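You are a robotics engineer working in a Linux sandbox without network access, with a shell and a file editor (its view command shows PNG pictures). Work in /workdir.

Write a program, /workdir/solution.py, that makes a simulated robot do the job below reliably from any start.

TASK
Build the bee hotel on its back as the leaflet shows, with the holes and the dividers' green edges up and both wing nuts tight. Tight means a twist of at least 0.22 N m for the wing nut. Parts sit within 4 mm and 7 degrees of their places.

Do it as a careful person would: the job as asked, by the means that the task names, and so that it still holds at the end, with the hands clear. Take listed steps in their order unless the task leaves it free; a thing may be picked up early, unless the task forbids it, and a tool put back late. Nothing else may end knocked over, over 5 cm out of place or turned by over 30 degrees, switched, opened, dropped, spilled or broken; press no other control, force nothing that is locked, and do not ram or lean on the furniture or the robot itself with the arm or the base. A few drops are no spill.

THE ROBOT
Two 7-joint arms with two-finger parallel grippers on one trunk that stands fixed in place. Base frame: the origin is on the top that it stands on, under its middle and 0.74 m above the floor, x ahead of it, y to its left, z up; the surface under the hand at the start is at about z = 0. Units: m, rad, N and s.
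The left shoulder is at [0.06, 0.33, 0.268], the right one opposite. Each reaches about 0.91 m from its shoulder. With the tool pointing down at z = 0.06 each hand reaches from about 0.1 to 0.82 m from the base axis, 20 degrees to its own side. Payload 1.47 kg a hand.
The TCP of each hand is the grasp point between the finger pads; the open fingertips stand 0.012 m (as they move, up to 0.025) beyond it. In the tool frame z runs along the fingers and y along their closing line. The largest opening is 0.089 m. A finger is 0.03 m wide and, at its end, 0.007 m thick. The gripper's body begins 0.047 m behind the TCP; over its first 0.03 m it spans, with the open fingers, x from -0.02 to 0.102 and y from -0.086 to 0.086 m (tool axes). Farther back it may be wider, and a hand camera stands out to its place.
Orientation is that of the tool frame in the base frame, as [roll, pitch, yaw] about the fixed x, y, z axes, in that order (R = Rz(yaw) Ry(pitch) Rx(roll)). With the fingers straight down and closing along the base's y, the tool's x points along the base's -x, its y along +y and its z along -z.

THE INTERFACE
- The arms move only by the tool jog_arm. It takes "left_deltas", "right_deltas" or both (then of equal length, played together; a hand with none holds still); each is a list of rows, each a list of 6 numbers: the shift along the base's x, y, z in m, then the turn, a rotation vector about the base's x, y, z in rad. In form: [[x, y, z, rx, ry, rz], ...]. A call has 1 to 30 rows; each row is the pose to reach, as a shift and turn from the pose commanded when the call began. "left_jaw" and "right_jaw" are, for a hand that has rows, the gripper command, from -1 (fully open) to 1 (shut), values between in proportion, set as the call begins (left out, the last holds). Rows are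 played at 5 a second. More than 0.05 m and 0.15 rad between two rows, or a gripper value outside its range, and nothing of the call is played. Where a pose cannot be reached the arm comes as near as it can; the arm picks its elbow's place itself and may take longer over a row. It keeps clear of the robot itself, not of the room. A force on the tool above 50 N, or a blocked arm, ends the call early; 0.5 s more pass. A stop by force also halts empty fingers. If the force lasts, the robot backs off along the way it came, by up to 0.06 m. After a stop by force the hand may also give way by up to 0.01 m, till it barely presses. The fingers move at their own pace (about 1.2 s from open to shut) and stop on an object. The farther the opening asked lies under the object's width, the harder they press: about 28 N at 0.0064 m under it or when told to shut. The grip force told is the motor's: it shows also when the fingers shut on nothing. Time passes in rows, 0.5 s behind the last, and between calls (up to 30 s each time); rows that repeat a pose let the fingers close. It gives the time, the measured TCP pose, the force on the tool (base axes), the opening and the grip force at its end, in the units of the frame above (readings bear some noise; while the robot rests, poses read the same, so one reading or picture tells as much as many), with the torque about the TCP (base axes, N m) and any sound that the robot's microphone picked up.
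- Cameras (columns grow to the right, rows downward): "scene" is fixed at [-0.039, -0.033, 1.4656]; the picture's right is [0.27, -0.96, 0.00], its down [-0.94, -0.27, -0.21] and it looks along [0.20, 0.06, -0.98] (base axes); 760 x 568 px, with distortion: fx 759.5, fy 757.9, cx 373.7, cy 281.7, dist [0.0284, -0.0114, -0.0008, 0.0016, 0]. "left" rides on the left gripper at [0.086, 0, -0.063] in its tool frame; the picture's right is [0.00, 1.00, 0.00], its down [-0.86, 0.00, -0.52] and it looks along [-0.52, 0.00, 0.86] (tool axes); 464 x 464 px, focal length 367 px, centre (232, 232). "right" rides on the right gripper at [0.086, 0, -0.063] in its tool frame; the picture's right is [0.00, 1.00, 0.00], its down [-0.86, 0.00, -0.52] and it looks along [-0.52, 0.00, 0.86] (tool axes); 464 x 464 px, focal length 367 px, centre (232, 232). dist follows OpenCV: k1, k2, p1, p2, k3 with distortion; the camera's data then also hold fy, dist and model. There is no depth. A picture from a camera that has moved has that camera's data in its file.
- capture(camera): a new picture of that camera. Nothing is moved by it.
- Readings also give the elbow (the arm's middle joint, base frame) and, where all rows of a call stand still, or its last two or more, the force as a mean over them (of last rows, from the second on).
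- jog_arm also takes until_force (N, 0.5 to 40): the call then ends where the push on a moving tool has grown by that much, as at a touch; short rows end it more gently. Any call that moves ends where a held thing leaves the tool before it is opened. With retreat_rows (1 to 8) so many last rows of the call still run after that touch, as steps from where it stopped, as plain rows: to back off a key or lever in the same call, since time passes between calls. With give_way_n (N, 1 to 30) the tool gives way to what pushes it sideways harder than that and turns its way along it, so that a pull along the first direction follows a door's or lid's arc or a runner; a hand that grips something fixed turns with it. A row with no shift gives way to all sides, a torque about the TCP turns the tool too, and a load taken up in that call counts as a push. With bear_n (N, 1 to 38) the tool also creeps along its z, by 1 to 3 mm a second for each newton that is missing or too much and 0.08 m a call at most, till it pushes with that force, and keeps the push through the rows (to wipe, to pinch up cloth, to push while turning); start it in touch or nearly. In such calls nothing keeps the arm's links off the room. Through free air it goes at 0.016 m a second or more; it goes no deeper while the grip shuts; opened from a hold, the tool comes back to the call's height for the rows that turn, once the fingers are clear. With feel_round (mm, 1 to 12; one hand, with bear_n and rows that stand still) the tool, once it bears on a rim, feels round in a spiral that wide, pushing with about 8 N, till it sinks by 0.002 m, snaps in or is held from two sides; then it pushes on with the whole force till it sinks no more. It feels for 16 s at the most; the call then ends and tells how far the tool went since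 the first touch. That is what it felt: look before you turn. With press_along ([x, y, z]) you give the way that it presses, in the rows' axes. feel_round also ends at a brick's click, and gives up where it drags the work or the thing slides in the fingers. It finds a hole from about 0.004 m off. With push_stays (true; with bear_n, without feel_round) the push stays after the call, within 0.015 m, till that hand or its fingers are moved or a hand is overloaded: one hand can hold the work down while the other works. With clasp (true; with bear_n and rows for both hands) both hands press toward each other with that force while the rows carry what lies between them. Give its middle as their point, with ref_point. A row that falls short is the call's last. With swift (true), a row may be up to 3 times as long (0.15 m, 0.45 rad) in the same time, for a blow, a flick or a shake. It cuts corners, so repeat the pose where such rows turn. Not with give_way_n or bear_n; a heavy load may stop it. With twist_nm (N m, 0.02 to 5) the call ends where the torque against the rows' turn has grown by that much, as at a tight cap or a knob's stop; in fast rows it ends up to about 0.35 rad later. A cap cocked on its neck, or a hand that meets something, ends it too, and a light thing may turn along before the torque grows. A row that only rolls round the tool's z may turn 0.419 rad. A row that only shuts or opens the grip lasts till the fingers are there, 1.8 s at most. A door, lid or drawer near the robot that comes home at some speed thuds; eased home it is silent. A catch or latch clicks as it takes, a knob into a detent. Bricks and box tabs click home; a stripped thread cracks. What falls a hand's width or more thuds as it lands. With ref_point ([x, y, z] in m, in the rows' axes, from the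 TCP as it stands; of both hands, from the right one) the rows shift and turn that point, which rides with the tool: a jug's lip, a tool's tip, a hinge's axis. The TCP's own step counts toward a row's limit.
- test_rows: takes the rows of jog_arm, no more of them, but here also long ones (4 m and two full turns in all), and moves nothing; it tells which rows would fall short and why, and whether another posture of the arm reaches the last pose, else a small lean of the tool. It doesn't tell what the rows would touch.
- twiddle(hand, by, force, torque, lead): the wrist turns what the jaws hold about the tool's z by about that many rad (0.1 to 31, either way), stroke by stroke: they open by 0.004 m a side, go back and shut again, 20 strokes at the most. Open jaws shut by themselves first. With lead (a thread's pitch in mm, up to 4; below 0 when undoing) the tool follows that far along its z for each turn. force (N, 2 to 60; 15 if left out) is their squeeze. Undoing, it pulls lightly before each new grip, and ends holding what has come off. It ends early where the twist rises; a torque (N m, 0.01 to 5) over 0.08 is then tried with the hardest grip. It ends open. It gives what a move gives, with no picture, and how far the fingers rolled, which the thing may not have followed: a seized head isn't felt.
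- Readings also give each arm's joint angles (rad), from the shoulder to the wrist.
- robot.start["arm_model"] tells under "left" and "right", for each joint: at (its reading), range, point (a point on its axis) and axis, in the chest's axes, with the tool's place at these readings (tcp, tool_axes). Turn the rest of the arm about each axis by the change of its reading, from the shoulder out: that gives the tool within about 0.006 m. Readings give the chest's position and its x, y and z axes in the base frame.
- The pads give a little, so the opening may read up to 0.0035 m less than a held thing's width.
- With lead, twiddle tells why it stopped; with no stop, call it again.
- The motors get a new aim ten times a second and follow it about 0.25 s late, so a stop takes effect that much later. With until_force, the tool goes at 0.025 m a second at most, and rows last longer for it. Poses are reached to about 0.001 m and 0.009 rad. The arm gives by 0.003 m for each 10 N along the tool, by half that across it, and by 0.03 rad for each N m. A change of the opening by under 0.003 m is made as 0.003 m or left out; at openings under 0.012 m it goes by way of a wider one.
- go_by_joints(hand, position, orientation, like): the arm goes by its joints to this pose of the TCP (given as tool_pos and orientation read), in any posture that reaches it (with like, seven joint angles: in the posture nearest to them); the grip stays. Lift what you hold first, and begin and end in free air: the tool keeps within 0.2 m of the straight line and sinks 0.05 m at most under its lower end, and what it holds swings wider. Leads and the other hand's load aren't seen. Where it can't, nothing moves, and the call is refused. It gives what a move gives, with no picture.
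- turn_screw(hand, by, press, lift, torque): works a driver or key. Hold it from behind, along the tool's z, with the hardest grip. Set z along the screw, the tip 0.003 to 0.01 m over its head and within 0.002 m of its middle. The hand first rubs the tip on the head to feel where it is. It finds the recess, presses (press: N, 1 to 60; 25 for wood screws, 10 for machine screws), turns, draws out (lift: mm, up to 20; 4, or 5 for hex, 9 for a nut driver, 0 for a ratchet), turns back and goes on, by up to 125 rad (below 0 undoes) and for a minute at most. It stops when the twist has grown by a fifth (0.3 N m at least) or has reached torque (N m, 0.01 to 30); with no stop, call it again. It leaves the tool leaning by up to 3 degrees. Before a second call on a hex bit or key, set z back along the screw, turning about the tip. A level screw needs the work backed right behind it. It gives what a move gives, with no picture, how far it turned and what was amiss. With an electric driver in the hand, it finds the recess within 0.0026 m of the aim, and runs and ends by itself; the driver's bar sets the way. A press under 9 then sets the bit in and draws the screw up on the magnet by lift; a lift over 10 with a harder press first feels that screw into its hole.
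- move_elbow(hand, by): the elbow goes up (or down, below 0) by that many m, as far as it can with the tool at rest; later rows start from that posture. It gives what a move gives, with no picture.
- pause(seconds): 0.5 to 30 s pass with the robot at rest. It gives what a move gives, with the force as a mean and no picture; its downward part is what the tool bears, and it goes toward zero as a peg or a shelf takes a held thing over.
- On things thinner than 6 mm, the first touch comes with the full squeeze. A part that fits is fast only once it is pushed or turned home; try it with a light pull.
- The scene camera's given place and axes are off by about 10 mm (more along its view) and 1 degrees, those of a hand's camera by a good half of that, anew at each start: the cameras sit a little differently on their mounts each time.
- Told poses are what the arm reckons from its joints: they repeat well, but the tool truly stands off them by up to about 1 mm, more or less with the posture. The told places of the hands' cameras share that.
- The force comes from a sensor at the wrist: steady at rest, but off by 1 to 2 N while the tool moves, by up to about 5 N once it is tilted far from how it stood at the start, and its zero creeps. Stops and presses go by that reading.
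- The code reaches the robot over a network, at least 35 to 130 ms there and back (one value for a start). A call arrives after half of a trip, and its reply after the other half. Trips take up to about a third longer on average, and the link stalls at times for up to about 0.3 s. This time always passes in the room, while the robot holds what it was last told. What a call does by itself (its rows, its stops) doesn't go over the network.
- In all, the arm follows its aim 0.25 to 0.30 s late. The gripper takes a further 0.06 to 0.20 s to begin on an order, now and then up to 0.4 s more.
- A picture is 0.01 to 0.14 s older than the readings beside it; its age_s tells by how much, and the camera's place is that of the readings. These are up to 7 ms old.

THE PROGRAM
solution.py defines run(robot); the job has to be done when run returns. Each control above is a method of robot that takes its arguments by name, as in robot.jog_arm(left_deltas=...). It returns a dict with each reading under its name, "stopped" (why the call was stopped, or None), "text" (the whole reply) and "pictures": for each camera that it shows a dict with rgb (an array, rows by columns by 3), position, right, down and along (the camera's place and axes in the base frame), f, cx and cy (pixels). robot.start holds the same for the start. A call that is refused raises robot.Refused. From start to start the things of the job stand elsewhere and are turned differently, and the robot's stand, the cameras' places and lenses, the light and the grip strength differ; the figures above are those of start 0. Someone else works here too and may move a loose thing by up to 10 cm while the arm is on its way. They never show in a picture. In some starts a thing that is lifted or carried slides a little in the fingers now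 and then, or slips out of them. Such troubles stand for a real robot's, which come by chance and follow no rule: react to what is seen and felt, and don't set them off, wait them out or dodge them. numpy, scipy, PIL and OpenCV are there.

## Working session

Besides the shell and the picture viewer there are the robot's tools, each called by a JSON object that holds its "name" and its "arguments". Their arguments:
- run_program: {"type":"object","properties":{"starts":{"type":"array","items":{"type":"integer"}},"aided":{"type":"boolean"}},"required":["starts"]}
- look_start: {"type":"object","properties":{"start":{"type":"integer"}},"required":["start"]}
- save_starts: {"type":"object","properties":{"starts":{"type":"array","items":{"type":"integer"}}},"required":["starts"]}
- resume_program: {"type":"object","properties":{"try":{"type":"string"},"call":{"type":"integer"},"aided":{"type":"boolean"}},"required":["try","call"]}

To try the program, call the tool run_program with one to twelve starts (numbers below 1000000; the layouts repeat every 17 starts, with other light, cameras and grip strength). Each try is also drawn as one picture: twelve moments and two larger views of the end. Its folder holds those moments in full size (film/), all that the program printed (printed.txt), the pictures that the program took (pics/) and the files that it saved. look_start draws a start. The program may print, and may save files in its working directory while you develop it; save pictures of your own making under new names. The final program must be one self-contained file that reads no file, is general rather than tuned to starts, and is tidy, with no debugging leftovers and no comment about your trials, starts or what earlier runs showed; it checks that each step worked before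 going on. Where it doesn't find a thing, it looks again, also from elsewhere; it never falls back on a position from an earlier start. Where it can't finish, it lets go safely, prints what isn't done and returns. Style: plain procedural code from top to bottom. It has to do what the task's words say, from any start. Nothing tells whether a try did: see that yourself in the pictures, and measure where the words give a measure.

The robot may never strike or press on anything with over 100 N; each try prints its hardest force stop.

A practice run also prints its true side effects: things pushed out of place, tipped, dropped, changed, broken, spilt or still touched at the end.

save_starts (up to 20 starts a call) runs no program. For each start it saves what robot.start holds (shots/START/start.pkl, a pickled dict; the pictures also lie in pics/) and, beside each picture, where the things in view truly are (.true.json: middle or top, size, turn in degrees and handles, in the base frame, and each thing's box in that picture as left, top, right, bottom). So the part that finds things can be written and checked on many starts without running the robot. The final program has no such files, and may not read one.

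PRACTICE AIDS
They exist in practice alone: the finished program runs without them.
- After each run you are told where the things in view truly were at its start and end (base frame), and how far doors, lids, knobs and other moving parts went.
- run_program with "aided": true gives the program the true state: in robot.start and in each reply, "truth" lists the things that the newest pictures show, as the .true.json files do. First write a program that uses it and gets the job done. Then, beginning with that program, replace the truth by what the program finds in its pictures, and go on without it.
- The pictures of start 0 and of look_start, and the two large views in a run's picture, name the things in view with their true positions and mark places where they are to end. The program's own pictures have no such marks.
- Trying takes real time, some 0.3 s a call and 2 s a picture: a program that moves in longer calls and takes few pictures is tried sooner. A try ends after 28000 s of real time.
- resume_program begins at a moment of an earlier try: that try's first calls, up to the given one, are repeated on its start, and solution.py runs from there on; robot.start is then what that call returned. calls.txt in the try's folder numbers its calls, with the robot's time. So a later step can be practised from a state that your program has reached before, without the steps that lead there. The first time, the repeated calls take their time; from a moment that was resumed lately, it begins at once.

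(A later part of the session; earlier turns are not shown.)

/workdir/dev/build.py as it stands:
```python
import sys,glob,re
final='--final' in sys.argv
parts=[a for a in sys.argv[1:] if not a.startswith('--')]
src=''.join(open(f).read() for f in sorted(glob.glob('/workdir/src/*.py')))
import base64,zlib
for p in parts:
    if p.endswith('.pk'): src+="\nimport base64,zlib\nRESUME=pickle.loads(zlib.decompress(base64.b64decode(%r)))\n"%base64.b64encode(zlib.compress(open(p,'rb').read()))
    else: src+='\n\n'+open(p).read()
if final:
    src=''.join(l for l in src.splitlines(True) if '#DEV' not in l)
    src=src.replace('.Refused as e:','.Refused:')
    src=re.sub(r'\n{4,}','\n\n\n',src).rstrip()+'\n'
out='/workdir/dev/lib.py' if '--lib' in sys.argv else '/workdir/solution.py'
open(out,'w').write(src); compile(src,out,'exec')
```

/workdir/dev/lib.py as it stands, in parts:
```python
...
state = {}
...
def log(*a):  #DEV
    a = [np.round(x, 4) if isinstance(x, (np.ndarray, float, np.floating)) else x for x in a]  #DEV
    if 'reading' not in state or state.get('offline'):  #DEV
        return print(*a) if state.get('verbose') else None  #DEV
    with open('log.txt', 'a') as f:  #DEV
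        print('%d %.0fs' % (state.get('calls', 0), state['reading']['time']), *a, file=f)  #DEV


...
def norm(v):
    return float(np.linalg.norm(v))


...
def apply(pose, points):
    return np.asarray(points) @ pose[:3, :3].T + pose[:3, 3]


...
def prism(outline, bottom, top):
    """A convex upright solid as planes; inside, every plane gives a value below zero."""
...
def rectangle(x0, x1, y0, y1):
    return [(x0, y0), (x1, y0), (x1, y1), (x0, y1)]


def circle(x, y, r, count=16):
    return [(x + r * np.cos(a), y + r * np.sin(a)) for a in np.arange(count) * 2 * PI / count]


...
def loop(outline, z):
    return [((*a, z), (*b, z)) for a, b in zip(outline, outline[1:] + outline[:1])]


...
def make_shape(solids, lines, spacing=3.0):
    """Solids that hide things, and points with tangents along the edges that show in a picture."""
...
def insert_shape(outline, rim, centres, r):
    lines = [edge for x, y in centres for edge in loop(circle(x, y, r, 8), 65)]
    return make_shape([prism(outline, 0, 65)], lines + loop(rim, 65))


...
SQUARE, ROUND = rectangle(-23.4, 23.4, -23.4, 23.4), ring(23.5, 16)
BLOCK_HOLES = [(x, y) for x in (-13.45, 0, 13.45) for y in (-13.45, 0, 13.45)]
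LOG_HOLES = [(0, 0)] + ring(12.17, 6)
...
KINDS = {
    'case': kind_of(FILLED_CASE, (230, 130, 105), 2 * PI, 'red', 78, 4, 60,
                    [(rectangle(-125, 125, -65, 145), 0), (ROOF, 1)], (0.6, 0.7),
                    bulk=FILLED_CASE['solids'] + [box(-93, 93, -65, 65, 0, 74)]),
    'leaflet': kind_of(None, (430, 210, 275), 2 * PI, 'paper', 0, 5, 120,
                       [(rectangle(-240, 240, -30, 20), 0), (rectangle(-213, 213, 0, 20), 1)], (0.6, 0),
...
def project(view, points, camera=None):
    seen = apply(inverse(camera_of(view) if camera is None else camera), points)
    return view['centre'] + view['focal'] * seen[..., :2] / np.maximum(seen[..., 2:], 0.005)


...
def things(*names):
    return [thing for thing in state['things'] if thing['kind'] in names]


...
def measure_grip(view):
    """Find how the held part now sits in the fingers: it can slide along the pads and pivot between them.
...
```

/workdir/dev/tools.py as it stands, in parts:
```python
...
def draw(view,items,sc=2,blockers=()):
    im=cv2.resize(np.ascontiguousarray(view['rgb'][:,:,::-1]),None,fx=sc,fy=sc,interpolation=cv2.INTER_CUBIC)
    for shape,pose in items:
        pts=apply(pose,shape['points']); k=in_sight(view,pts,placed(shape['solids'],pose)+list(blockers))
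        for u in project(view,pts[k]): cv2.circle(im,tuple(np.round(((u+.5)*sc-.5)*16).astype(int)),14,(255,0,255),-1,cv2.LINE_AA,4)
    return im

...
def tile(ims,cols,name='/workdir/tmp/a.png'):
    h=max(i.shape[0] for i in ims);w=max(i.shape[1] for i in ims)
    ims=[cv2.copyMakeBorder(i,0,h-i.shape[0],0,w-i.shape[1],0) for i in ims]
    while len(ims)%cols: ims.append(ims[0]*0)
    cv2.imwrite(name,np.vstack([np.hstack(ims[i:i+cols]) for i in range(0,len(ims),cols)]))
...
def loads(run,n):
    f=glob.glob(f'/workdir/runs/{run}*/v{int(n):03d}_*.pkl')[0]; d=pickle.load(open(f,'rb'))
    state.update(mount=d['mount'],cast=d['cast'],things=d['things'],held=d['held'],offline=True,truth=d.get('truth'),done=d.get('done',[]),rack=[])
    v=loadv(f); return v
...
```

{"name": "run_program", "arguments": {"starts": [9,10,11,12,13,14,15,16], "aided": true}}

```text
start 9: the program ran to its end; ended at 793 s after 551 calls; force stops 0; side effects: none; picture: runs/024_start9/film.png
truly, at the start (base frame, m): hotel case middle [0.421, 0.014, 0.053], turned -93.0 degrees; long divider middle [0.318, 0.25, 0.039], turned -90.0 degrees; short divider middle [0.242, 0.25, 0.039], turned -90.0 degrees; short divider middle [0.28, 0.25, 0.039], turned -90.0 degrees; drilled block middle [0.319, -0.267, 0.033], turned -126.0 degrees; drilled block middle [0.223, 0.084, 0.033], turned 139.0 degrees; drilled log middle [0.098, -0.052, 0.033], turned 161.0 degrees; drilled log middle [0.274, -0.378, 0.033], turned 72.0 degrees; cane bundle middle [0.186, -0.048, 0.033], turned -102.0 degrees; cane bundle middle [0.555, -0.381, 0.033], turned 120.0 degrees; mesh guard middle [0.547, 0.3, 0.01], turned -135.0 degrees; wing nut middle [0.351, -0.178, 0.008],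 turned 179.0 degrees; wing nut middle [0.462, -0.154, 0.008], turned -176.0 degrees; leaflet middle [0.657, -0.116, 0.133], turned -94.0 degrees
truly, at the end (base frame, m): hotel case middle [0.42, 0.013, 0.053], turned -93.0 degrees; long divider middle [0.389, 0.014, 0.041], turned -93.0 degrees; short divider middle [0.388, -0.013, 0.041], turned 177.0 degrees; short divider middle [0.39, 0.042, 0.041], turned 177.0 degrees; drilled block middle [0.421, 0.068, 0.041], turned -4.0 degrees; drilled block middle [0.359, -0.041, 0.041], turned 177.0 degrees; drilled log middle [0.414, -0.043, 0.041], turned 90.0 degrees; drilled log middle [0.365, 0.072, 0.041], turned 146.0 degrees; cane bundle middle [0.361, 0.017, 0.041], turned -97.0 degrees; cane bundle middle [0.416, 0.013, 0.041], turned 151.0 degrees; mesh guard middle [0.39, 0.015, 0.086], turned 87.0 degrees; wing nut middle [0.383, -0.09, 0.106], turned 149.0 degrees; wing nut middle [0.501, -0.087, 0.007], turned -143.0 degrees; leaflet middle [0.657, -0.116, 0.133], turned -94.0 degrees
Not finished: the lying nut is not between the fingers

start 10: the program ran to its end; ended at 883 s after 564 calls; force stops 0; side effects: none; picture: runs/024_start10/film.png
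truly, at the start (base frame, m): hotel case middle [0.385, 0.023, 0.053], turned -87.0 degrees; long divider middle [0.318, 0.25, 0.039], turned -90.0 degrees; short divider middle [0.242, 0.25, 0.039], turned -90.0 degrees; short divider middle [0.28, 0.25, 0.039], turned -90.0 degrees; drilled block middle [0.613, -0.258, 0.033], turned -175.0 degrees; drilled block middle [0.212, -0.341, 0.033], turned -161.0 degrees; drilled log middle [0.545, -0.236, 0.033], turned 86.0 degrees; drilled log middle [0.146, -0.131, 0.033], turned -148.0 degrees; cane bundle middle [0.328, -0.3, 0.033], turned -131.0 degrees; cane bundle middle [0.343, -0.183, 0.033], turned 66.0 degrees; mesh guard middle [0.445, 0.309, 0.01], turned -93.0 degrees; wing nut middle [0.252, -0.143, 0.008], turned 123.0 degrees; wing nut middle [0.203, 0.086, 0.008], turned 71.0 degrees; leaflet middle [0.637, 0.05, 0.133], turned -90.0 degrees
truly, at the end (base frame, m): hotel case middle [0.384, 0.022, 0.053], turned -87.0 degrees; long divider middle [0.353, 0.021, 0.041], turned -88.0 degrees; short divider middle [0.354, -0.007, 0.041], turned -177.0 degrees; short divider middle [0.352, 0.048, 0.041], turned -177.0 degrees; drilled block middle [0.378, 0.076, 0.041], turned -87.0 degrees; drilled block middle [0.327, -0.035, 0.041], turned -87.0 degrees; drilled log middle [0.323, 0.076, 0.041], turned 152.0 degrees; drilled log middle [0.383, -0.036, 0.041], turned -153.0 degrees; cane bundle middle [0.38, 0.021, 0.041], turned -82.0 degrees; cane bundle middle [0.326, 0.018, 0.041], turned 99.0 degrees; mesh guard middle [0.354, 0.02, 0.086], turned -88.0 degrees; wing nut middle [0.348, 0.124, 0.106], turned 6.0 degrees; wing nut middle [0.358, -0.083, 0.106], turned 128.0 degrees

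start 11: the program ran to its end; ended at 817 s after 540 calls; force stops 0; side effects: none; picture: runs/024_start11/film.png
truly, at the start (base frame, m): hotel case middle [0.382, 0.117, 0.053], turned -89.0 degrees; long divider middle [0.318, 0.35, 0.039], turned -90.0 degrees; short divider middle [0.242, 0.35, 0.039], turned -90.0 degrees; short divider middle [0.28, 0.35, 0.039], turned -90.0 degrees; drilled block middle [0.208, -0.02, 0.033], turned 38.0 degrees; drilled block middle [0.371, -0.133, 0.033], turned 102.0 degrees; drilled log middle [0.147, -0.113, 0.033], turned 17.0 degrees; drilled log middle [0.316, -0.215, 0.033], turned 64.0 degrees; cane bundle middle [0.57, -0.245, 0.033], turned -175.0 degrees; cane bundle middle [0.405, -0.275, 0.033], turned -152.0 degrees; mesh guard middle [0.454, 0.407, 0.01], turned -93.0 degrees; wing nut middle [0.386, -0.032, 0.008], turned 159.0 degrees; wing nut middle [0.19, 0.17, 0.008], turned -36.0 degrees; leaflet middle [0.652, 0.161, 0.133], turned -89.0 degrees
truly, at the end (base frame, m): hotel case middle [0.381, 0.118, 0.053], turned -90.0 degrees; long divider middle [0.35, 0.118, 0.041], turned -90.0 degrees; short divider middle [0.351, 0.09, 0.041], turned -180.0 degrees; short divider middle [0.351, 0.146, 0.041], turned -180.0 degrees; drilled block middle [0.378, 0.174, 0.041], turned 89.0 degrees; drilled block middle [0.323, 0.061, 0.041], turned -179.0 degrees; drilled log middle [0.378, 0.062, 0.041], turned -27.0 degrees; drilled log middle [0.321, 0.174, 0.041], turned 91.0 degrees; cane bundle middle [0.378, 0.118, 0.041], turned -150.0 degrees; cane bundle middle [0.321, 0.117, 0.041], turned -86.0 degrees; mesh guard middle [0.35, 0.117, 0.086], turned 91.0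 degrees; wing nut middle [0.35, 0.222, 0.106], turned 5.0 degrees; wing nut middle [0.35, 0.014, 0.106], turned 122.0 degrees

start 12: the program ran to its end; ended at 858 s after 550 calls; force stops 0; side effects: none; picture: runs/024_start12/film.png
truly, at the start (base frame, m): hotel case middle [0.406, 0.11, 0.053], turned -77.0 degrees; long divider middle [0.318, 0.35, 0.039], turned -90.0 degrees; short divider middle [0.242, 0.35, 0.039], turned -90.0 degrees; short divider middle [0.28, 0.35, 0.039], turned -90.0 degrees; drilled block middle [0.214, 0.202, 0.033], turned 104.0 degrees; drilled block middle [0.278, -0.187, 0.033], turned -144.0 degrees; drilled log middle [0.221, -0.038, 0.033], turned -96.0 degrees; drilled log middle [0.459, -0.114, 0.033], turned -63.0 degrees; cane bundle middle [0.327, -0.296, 0.033], turned 50.0 degrees; cane bundle middle [0.489, -0.271, 0.033], turned 76.0 degrees; mesh guard middle [0.421, 0.425, 0.01], turned -84.0 degrees; wing nut middle [0.131, -0.036, 0.008], turned -19.0 degrees; wing nut middle [0.174, -0.221, 0.008], turned -123.0 degrees; leaflet middle [0.661, 0.095, 0.133], turned -93.0 degrees
truly, at the end (base frame, m): hotel case middle [0.406, 0.11, 0.053], turned -77.0 degrees; long divider middle [0.376, 0.103, 0.041], turned -77.0 degrees; short divider middle [0.383, 0.076, 0.041], turned -167.0 degrees; short divider middle [0.37, 0.131, 0.041], turned -167.0 degrees; drilled block middle [0.39, 0.165, 0.041], turned -168.0 degrees; drilled block middle [0.361, 0.042, 0.041], turned -78.0 degrees; drilled log middle [0.415, 0.054, 0.041], turned -74.0 degrees; drilled log middle [0.337, 0.152, 0.041], turned -17.0 degrees; cane bundle middle [0.348, 0.096, 0.041], turned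 106.0 degrees; cane bundle middle [0.403, 0.109, 0.041], turned 99.0 degrees; mesh guard middle [0.376, 0.104, 0.086], turned 102.0 degrees; wing nut middle [0.399, 0.002, 0.106], turned 135.0 degrees; wing nut middle [0.353, 0.205, 0.106], turned 2.0 degrees

start 13: the program ran to its end; ended at 863 s after 556 calls; force stops 0; side effects: none; picture: runs/024_start13/film.png
truly, at the start (base frame, m): hotel case middle [0.351, 0.059, 0.053], turned -89.0 degrees; long divider middle [0.318, 0.3, 0.039], turned -90.0 degrees; short divider middle [0.242, 0.3, 0.039], turned -90.0 degrees; short divider middle [0.28, 0.3, 0.039], turned -90.0 degrees; drilled block middle [0.407, -0.156, 0.033], turned -99.0 degrees; drilled block middle [0.49, -0.137, 0.033], turned 160.0 degrees; drilled log middle [0.346, -0.31, 0.033], turned 121.0 degrees; drilled log middle [0.12, -0.162, 0.033], turned -58.0 degrees; cane bundle middle [0.264, -0.38, 0.033], turned -38.0 degrees; cane bundle middle [0.326, -0.133, 0.033], turned 174.0 degrees; mesh guard middle [0.571, 0.414, 0.01], turned 33.0 degrees; wing nut middle [0.43, -0.264, 0.008], turned 44.0 degrees; wing nut middle [0.16, -0.023, 0.008], turned 41.0 degrees; leaflet middle [0.654, 0.0, 0.133], turned -85.0 degrees
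truly, at the end (base frame, m): hotel case middle [0.35, 0.058, 0.053], turned -90.0 degrees; long divider middle [0.319, 0.057, 0.041], turned -90.0 degrees; short divider middle [0.32, 0.085, 0.041], turned 180.0 degrees; short divider middle [0.32, 0.03, 0.041], turned 0.0 degrees; drilled block middle [0.291, 0.003, 0.041], turned 1.0 degrees; drilled block middle [0.347, 0.114, 0.041], turned -90.0 degrees; drilled log middle [0.291, 0.114, 0.041], turned -147.0 degrees; drilled log middle [0.349, 0.0, 0.041], turned -34.0 degrees; cane bundle middle [0.348, 0.056, 0.041], turned 25.0 degrees; cane bundle middle [0.292, 0.057, 0.041], turned -154.0 degrees; mesh guard middle [0.319, 0.058, 0.086], turned -90.0 degrees; wing nut middle [0.319, 0.162, 0.106], turned 8.0 degrees; wing nut middle [0.319, -0.046, 0.106], turned 125.0 degrees

start 14: the program ran to its end; ended at 848 s after 547 calls; force stops 0; side effects: none; picture: runs/024_start14/film.png
truly, at the start (base frame, m): hotel case middle [0.383, -0.103, 0.053], turned 75.0 degrees; long divider middle [0.318, 0.2, 0.039], turned -90.0 degrees; short divider middle [0.242, 0.2, 0.039], turned -90.0 degrees; short divider middle [0.28, 0.2, 0.039], turned -90.0 degrees; drilled block middle [0.322, -0.291, 0.033], turned -153.0 degrees; drilled log middle [0.269, -0.43, 0.033], turned 175.0 degrees; drilled log middle [0.495, -0.374, 0.033], turned 44.0 degrees; cane bundle middle [0.195, -0.225, 0.033], turned 99.0 degrees; cane bundle middle [0.514, -0.475, 0.033], turned 70.0 degrees; mesh guard middle [0.433, 0.22, 0.01], turned -82.0 degrees; wing nut middle [0.336, -0.378, 0.008], turned 132.0 degrees; wing nut middle [0.381, -0.481, 0.008], turned -58.0 degrees; leaflet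 middle [0.664, -0.078, 0.133], turned -94.0 degrees
truly, at the end (base frame, m): hotel case middle [0.385, -0.102, 0.053], turned 74.0 degrees; short divider middle [0.407, -0.138, 0.041], turned 164.0 degrees; short divider middle [0.422, -0.084, 0.041], turned 164.0 degrees; drilled block middle [0.372, -0.157, 0.041], turned -106.0 degrees; drilled block middle [0.455, -0.064, 0.041], turned -104.0 degrees; drilled log middle [0.402, -0.049, 0.041], turned -101.0 degrees; drilled log middle [0.427, -0.172, 0.041], turned 69.0 degrees; cane bundle middle [0.441, -0.12, 0.041], turned 70.0 degrees; cane bundle middle [0.388, -0.103, 0.041], turned 135.0 degrees; mesh guard middle [0.415, -0.111, 0.086], turned -105.0 degrees

start 15: the program ran to its end; ended at 846 s after 554 calls; force stops 0; side effects: none; picture: runs/024_start15/film.png
truly, at the start (base frame, m): hotel case middle [0.312, 0.042, 0.053], turned -176.0 degrees; long divider middle [0.268, 0.3, 0.039], turned -90.0 degrees; short divider middle [0.192, 0.3, 0.039], turned -90.0 degrees; short divider middle [0.23, 0.3, 0.039], turned -90.0 degrees; drilled block middle [0.228, -0.353, 0.033], turned 57.0 degrees; drilled block middle [0.344, -0.155, 0.033], turned -79.0 degrees; drilled log middle [0.419, -0.106, 0.033], turned 90.0 degrees; drilled log middle [0.136, -0.16, 0.033], turned 180.0 degrees; cane bundle middle [0.407, -0.302, 0.033], turned -172.0 degrees; cane bundle middle [0.314, -0.275, 0.033], turned 9.0 degrees; mesh guard middle [0.396, 0.321, 0.01], turned 95.0 degrees; wing nut middle [0.263, -0.181, 0.008], turned -51.0 degrees; wing nut middle [0.11, 0.087, 0.008], turned 160.0 degrees; leaflet middle [0.609, 0.143, 0.133], turned -92.0 degrees
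truly, at the end (base frame, m): hotel case middle [0.314, 0.042, 0.053], turned -176.0 degrees; long divider middle [0.312, 0.073, 0.041], turned -176.0 degrees; short divider middle [0.34, 0.075, 0.041], turned 93.0 degrees; short divider middle [0.284, 0.071, 0.041], turned -86.0 degrees; drilled block middle [0.37, 0.048, 0.041], turned 94.0 degrees; drilled block middle [0.253, 0.096, 0.041], turned -86.0 degrees; drilled log middle [0.366, 0.106, 0.041], turned 58.0 degrees; drilled log middle [0.259, 0.04, 0.041], turned -114.0 degrees; cane bundle middle [0.313, 0.045, 0.041], turned -117.0 degrees; cane bundle middle [0.31, 0.101, 0.041], turned 64.0 degrees; mesh guard middle [0.312, 0.072, 0.086], turned -176.0 degrees; wing nut middle [0.416, 0.08, 0.106], turned -113.0 degrees; wing nut middle [0.208, 0.066, 0.106], turned 100.0 degrees

start 16: the program ran to its end; ended at 858 s after 574 calls; force stops 0; side effects: bh case is still touched; picture: runs/024_start16/film.png
truly, at the start (base frame, m): hotel case middle [0.225, -0.045, 0.053], turned -58.0 degrees; long divider middle [0.318, 0.25, 0.039], turned -90.0 degrees; short divider middle [0.242, 0.25, 0.039], turned -90.0 degrees; short divider middle [0.28, 0.25, 0.039], turned -90.0 degrees; drilled block middle [0.439, -0.009, 0.033], turned -56.0 degrees; drilled block middle [0.171, -0.263, 0.033], turned 50.0 degrees; drilled log middle [0.472, -0.179, 0.033], turned 104.0 degrees; drilled log middle [0.488, -0.312, 0.033], turned 91.0 degrees; cane bundle middle [0.393, -0.388, 0.033], turned 171.0 degrees; cane bundle middle [0.388, -0.245, 0.033], turned 49.0 degrees; mesh guard middle [0.563, 0.295, 0.01], turned 2.0 degrees; wing nut middle [0.461, -0.074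, 0.008], turned -19.0 degrees; wing nut middle [0.288, -0.296, 0.008], turned 64.0 degrees; leaflet middle [0.656, -0.043, 0.133], turned -90.0 degrees
truly, at the end (base frame, m): hotel case middle [0.139, 0.004, 0.092], turned -39.0 degrees; long divider middle [0.121, -0.023, 0.097], turned -39.0 degrees; short divider middle [0.1, -0.005, 0.105], turned -119.0 degrees; short divider middle [0.142, -0.039, 0.089], turned 61.0 degrees; drilled block middle [0.151, -0.077, 0.094], turned 61.0 degrees; drilled block middle [0.092, 0.032, 0.098], turned -39.0 degrees; drilled log middle [0.175, -0.035, 0.066], turned -159.0 degrees; drilled log middle [0.069, -0.009, 0.126], turned -159.0 degrees; cane bundle middle [0.134, -0.002, 0.082], turned -89.0 degrees; cane bundle middle [0.11, -0.043, 0.11], turned 145.0 degrees; mesh guard middle [0.144, -0.012, 0.135], turned -39.0 degrees; wing nut middle [0.231, -0.069, 0.122], turned 126.0 degrees; wing nut middle [0.081, 0.059, 0.186], turned 91.0 degrees; leaflet middle [0.656, -0.043, 0.133], turned -90.0 degrees
Not finished: no lying nut is to be seen
```

```bash
cd /workdir; python3 dev/sum.py 024_start9 024_start16 | grep -v "no route\|straighten" | cut -c1-170 | head -70
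```

```text
== 024_start16
   long divider | 65 113s NOTE not recognised, share there 0.6108
   short divide | 87 143s NOTE not recognised, share there 0.5928
   block right  | 145 230s in hand 0.6931 [-1.4 -0.1 1.8] [ 0. -0. 0.2] width 0.0471 TRUE [0.5 1.1 1.4] yaw -0.4 tilt 0
   block left c | 173 275s in hand 0.8099 [-1.9 0. 1.4] [0. 0. 0.] width 0.0471 TRUE [ 1.1 -0.6 1.4] yaw -0.6 tilt 0
   standing nut | 473 730s in hand 0.5863 [ 3.2 0.6 -0. ] [-0. 0. 3.9] width 0.0372 TRUE [-1.1 4.1 -3.8] yaw 2.2 tilt 11
   standing nut | 473 730s case 0.3669 [-3.339 7.9123] -2.979 TRUE [-14.8 4.7 20.5] yaw 6.3 tilt 11
   standing nut | 476 733s stop: stopped in row 4 (right hand): the held thing left the tool; the commanded pose is now the measured one
   standing nut | 477 734s stop: stopped (right hand): the held thing left the tool; the commanded pose is now the measured one
   standing nut | 477 734s TROUBLE the right arm cannot get out of the way
   standing nut | 477 734s TROUBLE the standing nut has slipped out of the fingers
   lying nut ri | 487 750s NOTE not recognised, share there 0.0076
   lying nut ri | 487 750s TROUBLE the lying nut is not where it was
   lying nut ri | 574 858s TROUBLE no lying nut is to be seen
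   failed tests 4 ; last: 574 858s checkpoint 11
== 024_start9
   long divider | 74 125s by_joints refused it found no way there; nothing moved
   short divide | 97 156s by_joints refused it found no way there; nothing moved
   block right  | 168 256s in hand 0.7168 [-1.7 -0. 1.6] [-0. 0. 0.2] width 0.0471 TRUE [0.3 0.7 1.9] yaw 0.2 tilt 0
   block right  | 172 262s down: short by 48.8903 force [-0.1 -0.1 -0.9]
   block right  | 178 266s in hand 0.7856 [-0.4 -0. 0.4] [0. 0. 0.1] width 0.0471 TRUE [-0.1 1. 2.3] yaw 0.3 tilt 0
   block right  | 180 270s down: short by 48.8777 force [-0.1 -0.4 -0.7]
   block right  | 188 278s down: short by 49.9872 force [-0.1 -0.8 0.2]
   block right  | 189 279s TROUBLE the block does not go into its place
   block right  | 193 287s NOTE put back [ 0.0231 0.6583 -1.4712]
   lying nut ri | 350 516s near 0.032 0.0178 [ 0.9735 -3.1065] -0.1276 TRUE [40.1 63.9 -1. ] yaw 40.1 tilt 122
   lying nut ri | 350 516s TROUBLE the lying nut is not between the fingers
   lying nut ri | 356 523s NOTE not recognised, share there 0.0284
   lying nut ri | 356 523s TROUBLE the lying nut is not where it was
   lying nut ri | 371 540s in hand 0.916 [-1.4 -1.2 0.8] [-0. 0. -2.7] width 0.0372 TRUE [-0.1 1.1 1.3] yaw -0.6 tilt 90
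   lying nut ri | 508 744s NOTE not recognised, share there 0.7431
   lying nut ri | 513 751s near 0 0.1223 [ 1.9562 -2.9516] 0.0825 TRUE [ 4.1 -1.8 -1. ] yaw -4.5 tilt 122
   lying nut ri | 513 751s TROUBLE the lying nut is not between the fingers
   lying nut ri | 519 757s NOTE not recognised, share there 0.7933
   lying nut ri | 524 763s near 0 0.1154 [-0.645 3.8145] 0.0207 TRUE [-1.9 1.9 -1. ] yaw -1.9 tilt 122
   lying nut ri | 524 763s TROUBLE the lying nut is not between the fingers
   lying nut ri | 530 770s NOTE not recognised, share there 0.7912
   lying nut ri | 535 776s near 0 0.0879 [-0.416 1.9248] 0.0102 TRUE [-0.8 0.6 -1. ] yaw -1.1 tilt 122
   lying nut ri | 535 776s TROUBLE the lying nut is not between the fingers
   lying nut ri | 541 783s NOTE not recognised, share there 0.7933
   lying nut ri | 546 788s near 0 0.0906 [1.6171 3.0961] -0.0225 TRUE [ 0.2 2.7 -1. ] yaw 0.6 tilt 122
   lying nut ri | 546 788s TROUBLE the lying nut is not between the fingers
   failed tests 0 ; last: 546 788s checkpoint 11
```

View /workdir/runs/024_start16/film.png

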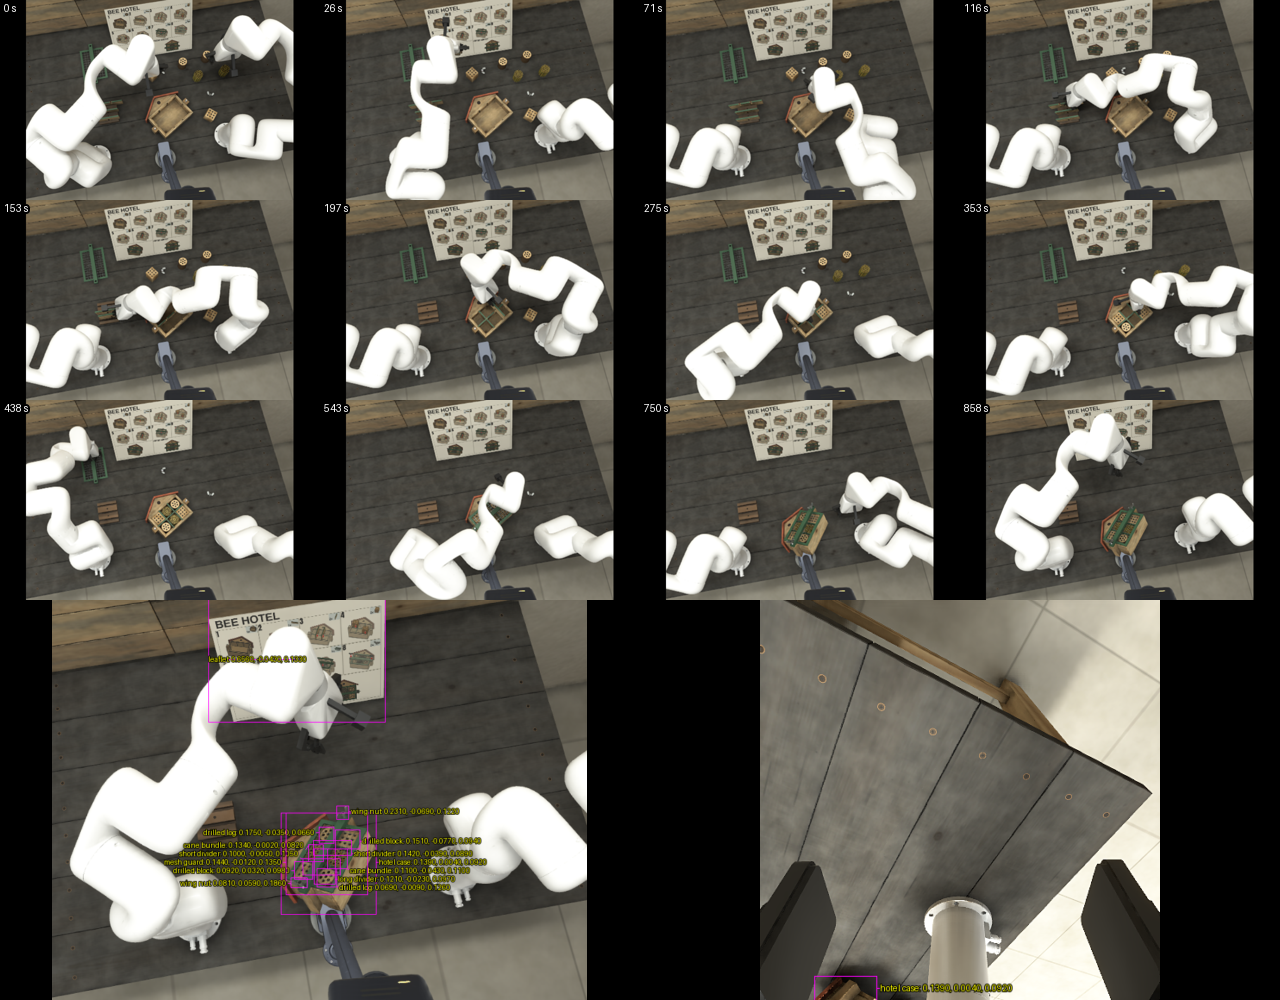

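```bash
cd /workdir; awk '$1>=458 && $1<=477' runs/024_start16/log.txt | grep -v "seen" | sed 's/  */ /g' | cut -c1-170; echo; awk '$1>=160 && $1<=215' runs/024_start9/log.txt | grep -v "seen" | sed 's/  */ /g' | cut -c1-150; echo; grep -h "touch\|first turn\|pull" runs/024_start1[0-5]/log.txt | grep -v stop | sed 's/  */ /g' | cut -c1-90 | head -40
```

```text
458 711s in hand 0.9375 [ 0.7 -0. -0. ] [ 0. 0. -1.4] width 0.0376 TRUE [0.4 0.8 0.1] yaw -1.2 tilt 1
458 711s case 0.8735 [ 0.7078 -0.3847] -0.0438 TRUE [1. 1.3 0.5] yaw 0.3 tilt 0
460 712s in hand 0.9186 [ 0. -0. -0.] [-0. 0. 0.2] width 0.0376 TRUE [0. 0.3 0.1] yaw -0.8 tilt 1
460 712s case 0.8641 [-0.1451 0.0127] -0.0181 TRUE [1.1 1.1 0.5] yaw 0.3 tilt 0
462 713s in hand 0.9491 [ 0. -0. 0.] [ 0. -0. -0.] width 0.0376 TRUE [0. 0.4 0.3] yaw -1.4 tilt 1
462 713s case 0.8422 [ 0.0203 -0.1853] -0.088 TRUE [1.2 1.3 0.5] yaw 0.4 tilt 0
464 714s in hand 0.9479 [-0. 0. 0.] [ 0. 0. -0.] width 0.0376 TRUE [-0.2 0.4 0.6] yaw -0.9 tilt 2
464 714s case 0.8525 [0.1798 0.159 ] 0.1024 TRUE [1. 1.3 0.5] yaw 0.3 tilt 0
466 719s stop: stopped in row 14 (right hand): the force on the tool changed by as much as was asked; the commanded pose now 
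466 719s touch [-0.4181 -0.1233 -8.1183] [ 0.1 -0.1 0.2]
468 723s first turn [-0.9181 -0.1233 -8.1183] [-5. -2.9 6.6] 0.04 0.0376
469 725s pull [-1.3181 -0.2233 -8.0183] [-2.9 0. -0.4] 0.0376
472 730s nut on -0.104 cost -0.1644
473 730s in hand 0.5863 [ 3.2 0.6 -0. ] [-0. 0. 3.9] width 0.0372 TRUE [-1.1 4.1 -3.8] yaw 2.2 tilt 11
473 730s case 0.3669 [-3.339 7.9123] -2.979 TRUE [-14.8 4.7 20.5] yaw 6.3 tilt 11
476 733s stop: stopped in row 4 (right hand): the held thing left the tool; the commanded pose is now the measured one
477 734s stop: stopped (right hand): the held thing left the tool; the commanded pose is now the measured one
477 734s TROUBLE the right arm cannot get out of the way
477 734s checkpoint 11
477 734s TROUBLE the standing nut has slipped out of the fingers

160 245s near 0.032 0.8258 [ 0.4036 -0.1632] 0.0009 TRUE [-0.6 -0.6 0.5] yaw 0.1 tilt 0
162 248s near 0 0.5678 [0.1689 0.0089] 0.0026 TRUE [-0.7 -0.8 0.5] yaw -0.0 tilt 0
164 251s width 0.0471 force [ 0.3 -0.3 0.1]
167 256s put block cost 0.3483 [-0.056 0.028] 0 0
168 256s in hand 0.7168 [-1.7 -0. 1.6] [-0. 0. 0.2] width 0.0471 TRUE [0.3 0.7 1.9] yaw 0.2 tilt 0
168 256s case 0.8804 [0.2367 0.2963] -0.0356 TRUE [0.7 0.4 0.5] yaw 0.1 tilt 0
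170 258s in hand 0.7597 [-0.4 0. 0.4] [-0. 0. 0.1] width 0.0471 TRUE [-0.2 1.3 1.6] yaw 0.3 tilt 0
170 258s case 0.8351 [0.0449 0.0633] -0.0756 TRUE [0.6 0.5 0.5] yaw 0.2 tilt 0
172 262s stop: stopped in row 9 (right hand): the force on the tool changed by as much as was asked; the commanded pose now l
172 262s down: short by 48.8903 force [-0.1 -0.1 -0.9]
175 264s put block cost 0.5119 [-0.056 0.028] 0 0
176 264s in hand 0.7352 [ 0.5 -0. -0.5] [-0. -0. -0.1] width 0.0471 TRUE [0.4 1.5 1.3] yaw -0.3 tilt 0
176 264s case 0.8913 [-0.1509 0.0813] 0.0849 TRUE [0.5 0.3 0.5] yaw 0.1 tilt 0
178 266s in hand 0.7856 [-0.4 -0. 0.4] [0. 0. 0.1] width 0.0471 TRUE [-0.1 1. 2.3] yaw 0.3 tilt 0
178 266s case 0.8344 [-0.1465 -0.3365] -0.1339 TRUE [0.9 0.2 0.5] yaw 0.2 tilt 0
180 270s stop: stopped in row 9 (right hand): the force on the tool changed by as much as was asked; the commanded pose now l
180 270s down: short by 48.8777 force [-0.1 -0.4 -0.7]
183 272s put block cost 0.5088 [-0.056 0.028] 1.3 0
184 272s in hand 0.7459 [ 0.4 -0. -0.4] [-0. 0. -0.1] width 0.0471 TRUE [-0.1 1.5 1. ] yaw 0.2 tilt 0
184 272s case 0.9011 [0.2103 0.1187] 0.1323 TRUE [0.8 0.3 0.5] yaw 0.1 tilt 0
186 274s in hand 0.7576 [-0.2 -0. 0.2] [-0. -0. -0.] width 0.0471 TRUE [-0.2 1.1 2. ] yaw 0.2 tilt 0
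186 274s case 0.8518 [-0.2034 0.0309] -0.0783 TRUE [0.7 0.2 0.5] yaw 0.2 tilt 0
188 278s stop: stopped in row 8 (right hand): the force on the tool changed by as much as was asked; the commanded pose now l
188 278s down: short by 49.9872 force [-0.1 -0.8 0.2]
189 279s TROUBLE the block does not go into its place
189 279s checkpoint 4
193 287s stop: stopped in row 19 (right hand): the force on the tool changed by as much as was asked; the commanded pose now 
193 287s NOTE put back [ 0.0231 0.6583 -1.4712]
201 298s pick block right cost 0.0759 at [ 0.3196 -0.2664] lean 0.0
205 301s near 0.032 0.6816 [-0.258 -0.1298] 0.0005 TRUE [0.2 0.1 0.5] yaw 0.0 tilt 0
207 304s near 0 0.5311 [ 0.2591 -0.4904] -0.0022 TRUE [-0.4 0.2 0.5] yaw 0.1 tilt 0
209 307s width 0.0471 force [ 0.2 -0.1 0. ]
212 314s put block cost 0.3481 [-0.056 0.028] -1.3 0
213 314s in hand 0.6954 [-0.1 -0. 0.4] [ 0. 0. -0.] width 0.0471 TRUE [-0.1 -0.7 0.8] yaw 0.3 tilt 0
213 314s case 0.8555 [-0.1241 0.0003] 0.0217 TRUE [0.7 0. 0.5] yaw 0.2 tilt 0
215 316s in hand 0.6499 [ 0.4 0. -0.4] [-0. -0. 0.1] width 0.0471 TRUE [ 0.2 -0.7 0.5] yaw 0.1 tilt 0
215 316s case 0.8544 [0.367 0.2898] 0.0228 TRUE [0.5 0.4 0.5] yaw 0.1 tilt 0

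350 524s touch [-0.016 0.3526 -7.8122] [-1. 0.8 1.2]
352 529s first turn [-0.016 0.5526 -8.2122] [-1.6 3.7 2. ] 0.04 0.0376
353 530s pull [-0.016 0.5526 -8.2122] [ 0.2 2.3 -2.8] 0.0376
473 729s touch [-1.0586 1.1934 -7.8147] [-1.1 -0.1 -0.1]
475 733s first turn [ 1.3414 0.5934 -7.8147] [ 1.4 1.9 -0.6] 0.03 0.0376
476 735s pull [ 0.0414 0.5934 -7.9147] [-0.3 1.1 -5.4] 0.0376
327 473s touch [-0.2709 0.3219 -8.9154] [-0.4 -1.1 -0.6]
329 477s first turn [-0.1709 -0.4781 -9.0154] [-0.1 0.1 -0.1] 0.0 0.0376
330 479s pull [-0.4709 -0.3781 -8.9154] [-0.4 -0.1 -5.3] 0.0376
452 668s touch [-0.611 0.5242 -7.0159] [-0.3 0.1 -0.3]
454 673s first turn [ 0.389 0.1242 -7.4159] [ 0.6 -0.2 0.4] 0.02 0.0376
455 675s pull [-0.011 0.2242 -7.4159] [ 0.6 -0.5 -5. ] 0.0376
336 507s touch [ 0.0257 -0.1723 -7.617 ] [0. 0.1 1. ]
338 512s first turn [ 0.1257 -0.4723 -8.017 ] [ 0.1 -0.1 0.6] 0.03 0.0374
339 513s pull [-0.1743 -0.3723 -7.917 ] [ 0.1 -0.7 -4.3] 0.0374
461 707s touch [-0.51 0.3354 -7.7119] [ 0.5 -1. -2.5]
463 712s first turn [ 0.59 0.2354 -7.9119] [-0.8 0.4 0.2] 0.03 0.0374
464 714s pull [ 0.09 0.4354 -7.9119] [-0.3 -0.8 -5.5] 0.0374
343 509s touch [-1.016 0.0886 -8.0158] [ 0.1 -0.6 0.1]
345 514s first turn [ 0.284 0.0886 -8.5158] [-0.6 -0.1 0.3] 0.03 0.0376
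346 515s pull [ 0.484 0.1886 -8.3158] [-0.4 -0.9 -5.3] 0.0376
472 716s touch [ 0.1148 0.3577 -7.2209] [ 0.1 -0.2 0.8]
474 721s first turn [ 0.8148 -0.8423 -7.8209] [-0.3 -2.7 -0.8] 0.03 0.0376
475 723s pull [ 0.3148 -0.6423 -7.7209] [ 0.3 -0.2 -5.3] 0.0376
336 502s touch [-0.4632 -0.4648 -5.8197] [-0.4 0.4 0.5]
338 506s first turn [-0.4632 -0.6648 -6.2197] [-2.4 -2.4 1.9] 0.05 0.0377
339 508s pull [ 0.3368 -0.8648 -6.3197] [-1. -2. -4.7] 0.0377
465 708s touch [-0.1814 0.1763 -7.0167] [-0.4 0.3 -0.5]
467 712s first turn [ 0.2186 -0.3237 -7.4167] [-0.2 -0.5 0.5] -0.02 0.0377
468 714s pull [-0.0814 -0.2237 -7.2167] [-0.2 0.6 -5. ] 0.0377
336 494s touch [ 0.145 0.5261 -7.3141] [-0.4 0.5 1.2]
338 500s first turn [ 0.545 0.3261 -7.8141] [-1.3 0.1 1.8] -0.02 0.0376
339 502s pull [ 0.545 0.3261 -7.8141] [ 0. 0. -5.6] 0.0376
465 698s touch [-0.6307 0.4167 -7.2115] [-0.2 0.5 1.2]
467 702s first turn [-0.6307 0.0167 -7.6115] [-2.7 0.7 1.2] 0.02 0.0376
468 704s pull [-0.4307 -0.9833 -7.7115] [-2.7 1.2 -3.1] 0.0376
```

```bash
cd /workdir/dev; python3 build.py --lib; cat > /tmp/t.py <<'EOF'
from tools import *
ims=[]
for run,n in (('024_start9',162),('024_start9',168),('024_start9',213)):
    v=loads(run,n)
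    if state['held']: pose=v['tool']@state['held']['grip']
    else: pose=min(things('block'),key=lambda t:norm(t['pose'][:3,3]-v['tool'][:3,3]))['pose']
    im=draw(v,[(KINDS['block']['shape'],pose)],3)
    c=(project(v,apply(pose,(0,0,0.065)))*3).astype(int)
    ims.append(np.ascontiguousarray(im[max(0,c[1]-280):c[1]+280,c[0]-290:c[0]+290][::-1,::-1]))
tile(ims,3)
EOF
PYTHONPATH=. python3 /tmp/t.py
```

```text
Traceback (most recent call last):
  File "/tmp/t.py", line 1, in <module>
    from tools import *
  File "/workdir/dev/tools.py", line 2, in <module>
    from lib import *
  File "/workdir/dev/lib.py", line 5, in <module>
    import cv2
ModuleNotFoundError: No module named 'cv2'
```

View /workdir/tmp/a.png

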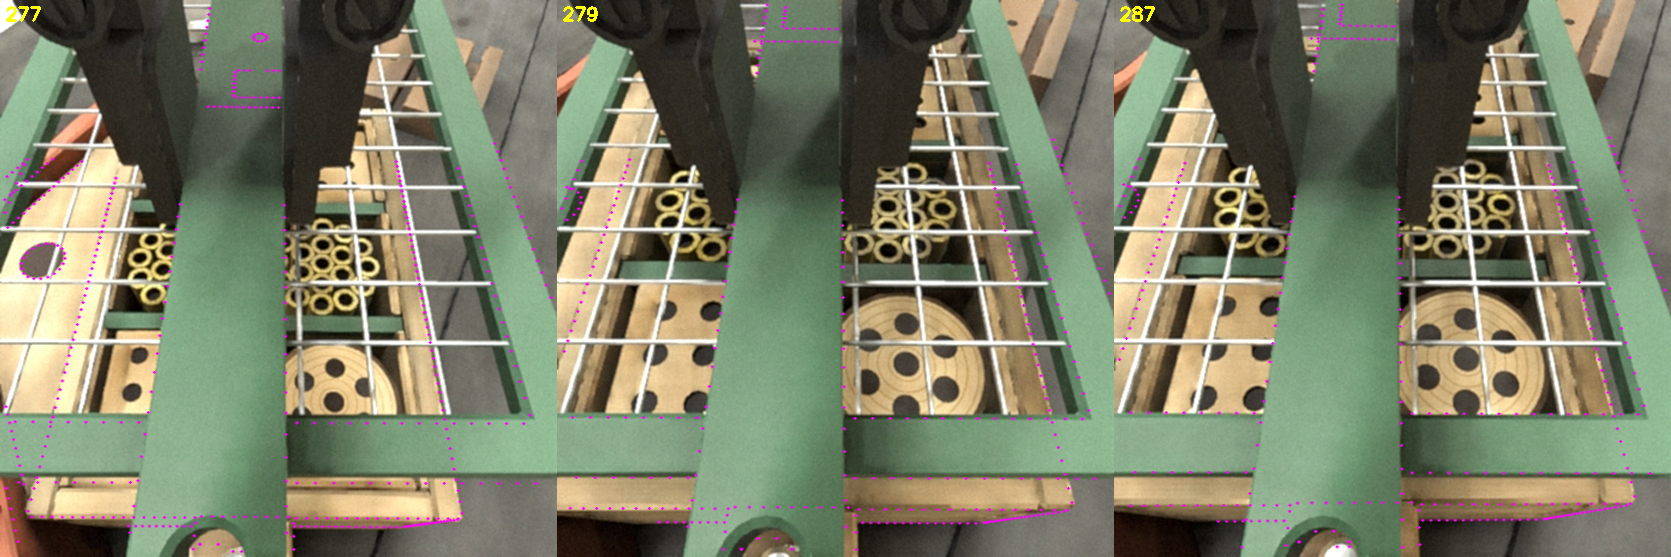

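```bash
cd /workdir/dev; cp /tmp/t.py t.py; python3 t.py
```

```text
(no output)
```

View /workdir/tmp/a.png

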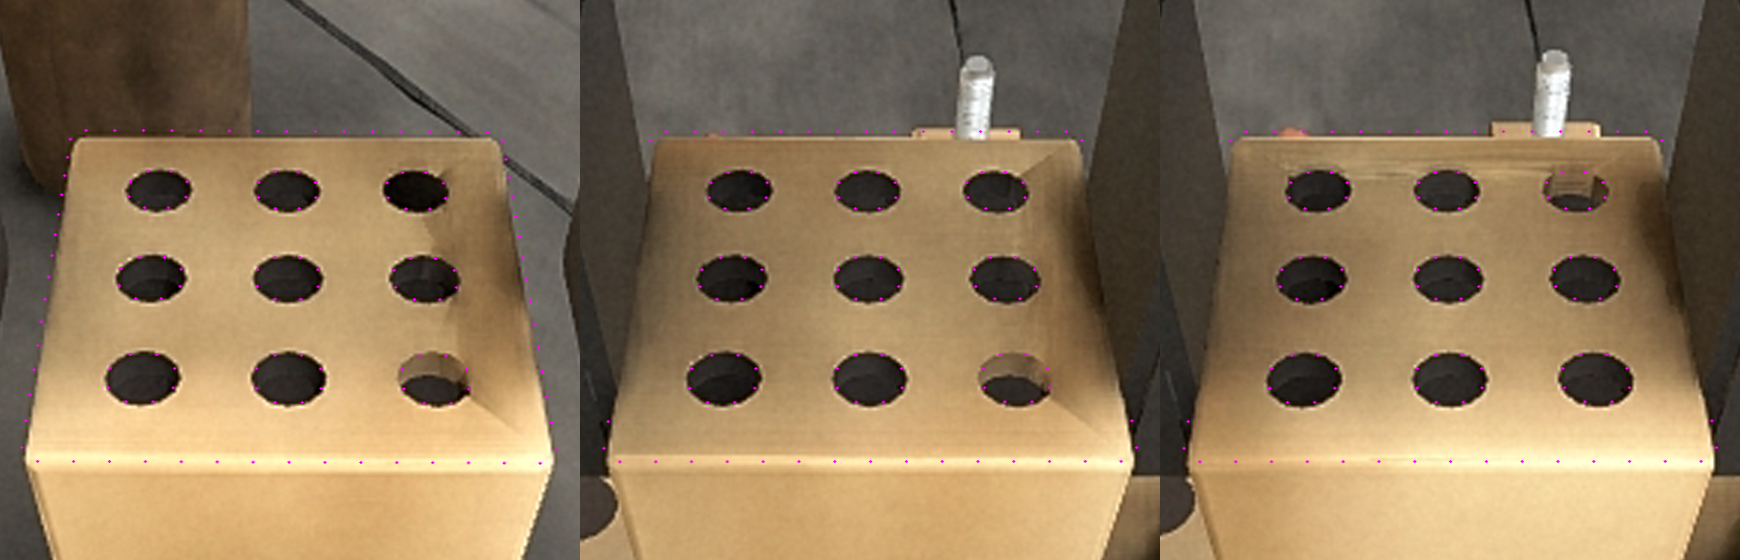

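```bash
cd /workdir/dev; cat > inhand.py <<'EOF'
from tools import *
import re,sys,copy
def firsts(pats=('024','020','019','018')):
    out=[]
    for r in sorted(sum([glob.glob(f'/workdir/runs/{p}_*') for p in pats],[])):
        fresh=False
        for l in open(r+'/log.txt'):
            w=l.split()
            if len(w)>2 and w[2]=='pick': fresh=True
            if 'in hand' in l and fresh:
                fresh=False; out.append((r.split('/')[-1]+'/..//'+r.split('/')[-1],int(w[0])))
    return out
def ev(items,kinds):
    res={}
    for r,n in items:
        v=loads(r,n); h=state['held']
        if h['kind'] not in kinds: continue
        g0=h['grip'].copy(); L=[]
        import lib; lib.log=lambda *a:L.append(a)
        try: measure_grip(v)
        except Trouble: pass
        a=L[-1]; res.setdefault(h['kind'],[]).append(np.r_[a[1],a[2],a[3][1]])
    for k,x in res.items():
        x=np.array(x); print(k,len(x),'share,x,y,z,pitch med',np.median(x,0).round(2),'mad',(1.48*np.median(abs(x-np.median(x,0)),0)).round(2),'\n   z',np.sort(x[:,3]).round(1)[[0,1,2,3,-6,-5,-4,-3,-2,-1]])
if __name__=='__main__':
    it=firsts()
    ev(it,KINDS)
    for name,rim,z in (('fillet',22.9,64.4),('fillet2',22.6,64.4),('none',0,0)):
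        lines=[e for x,y in BLOCK_HOLES for e in loop(circle(x,y,3.47,8),65)]+(loop(rectangle(-rim,rim,-rim,rim),z) if rim else [])
        KINDS['block']['shape']=make_shape([prism(SQUARE,0,64)],lines); print(name); ev(it,['block'])
    KINDS['log']['shape']=insert_shape(ROUND,[],LOG_HOLES,3.78); ev(it,['log'])
EOF
python3 inhand.py
```

```text
long divider 21 share,x,y,z,pitch med [ 0.95 -0.4   0.    0.5   0.  ] mad [0.05 0.3  0.15 0.44 0.  ] 
   z [-1.2 -0.1  0.  -0.   0.7  0.8  1.1  1.2  1.2  6.2]
short divider 38 share,x,y,z,pitch med [ 0.92 -0.1   0.    0.15  0.  ] mad [0.05 0.44 0.   0.67 0.  ] 
   z [-2.8 -2.1 -1.9 -1.3  0.6  0.9  1.1  1.5  1.7  3. ]
block 33 share,x,y,z,pitch med [ 0.77 -1.    0.    1.1   0.  ] mad [0.07 0.59 0.   0.74 0.  ] 
   z [-0.2  0.1  0.2  0.4  1.8  1.8  1.9  1.9  2.  11.5]
log 32 share,x,y,z,pitch med [ 1.   -0.45  0.    0.5   0.  ] mad [0.   0.37 0.   0.44 0.  ] 
   z [-0.   0.1  0.1  0.2  1.1  1.2  1.3  1.3  5.1  7.2]
cane bundle 32 share,x,y,z,pitch med [0.99 0.3  0.   0.25 0.  ] mad [0.01 0.44 0.   0.52 0.  ] 
   z [-0.5 -0.3 -0.3 -0.2  1.   1.1  1.1  1.1  1.3  4.1]
guard 17 share,x,y,z,pitch med [ 0.68 -0.1   0.    0.1   0.  ] mad [0.03 0.59 0.15 0.44 0.  ] 
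   z [-1.2 -0.8 -0.6 -0.3  0.3  0.4  0.5  0.5  0.7  0.9]
lying nut 27 share,x,y,z,pitch med [ 1.  -0.8  0.   0.7  0. ] mad [0.   0.44 0.15 0.44 0.  ] 
   z [-0.3 -0.   0.  -0.   1.   1.1  1.1  1.2  1.2  1.4]
standing nut 27 share,x,y,z,pitch med [0.91 0.4  0.   0.   0.  ] mad [0.04 0.59 0.   0.   0.  ] 
   z [ 0. -0.  0.  0.  0. -0.  0.  0. -0.  0.]
fillet
block 33 share,x,y,z,pitch med [ 0.83  0.6   0.   -0.3   0.  ] mad [0.04 0.59 0.   0.44 0.  ] 
   z [-1.3 -1.2 -1.1 -1.   0.1  0.5  0.6  0.8  1.  10. ]
fillet2
block 33 share,x,y,z,pitch med [ 0.75  1.    0.   -0.7   0.  ] mad [0.05 0.59 0.15 0.44 0.  ] 
   z [-1.7 -1.5 -1.5 -1.3 -0.3 -0.1  0.3  0.4  0.6  9.4]
none
block 33 share,x,y,z,pitch med [0.97 0.   0.   0.2  0.  ] mad [0.02 0.74 0.   0.44 0.  ] 
   z [-0.9 -0.4 -0.4 -0.4  0.7  0.9  1.   1.2  1.3 10.2]
log 32 share,x,y,z,pitch med [1.  0.2 0.  0.1 0. ] mad [0.   0.52 0.   0.52 0.  ] 
   z [-0.6 -0.5 -0.5 -0.4  0.6  0.8  0.8  0.9  4.7  6.6]
```

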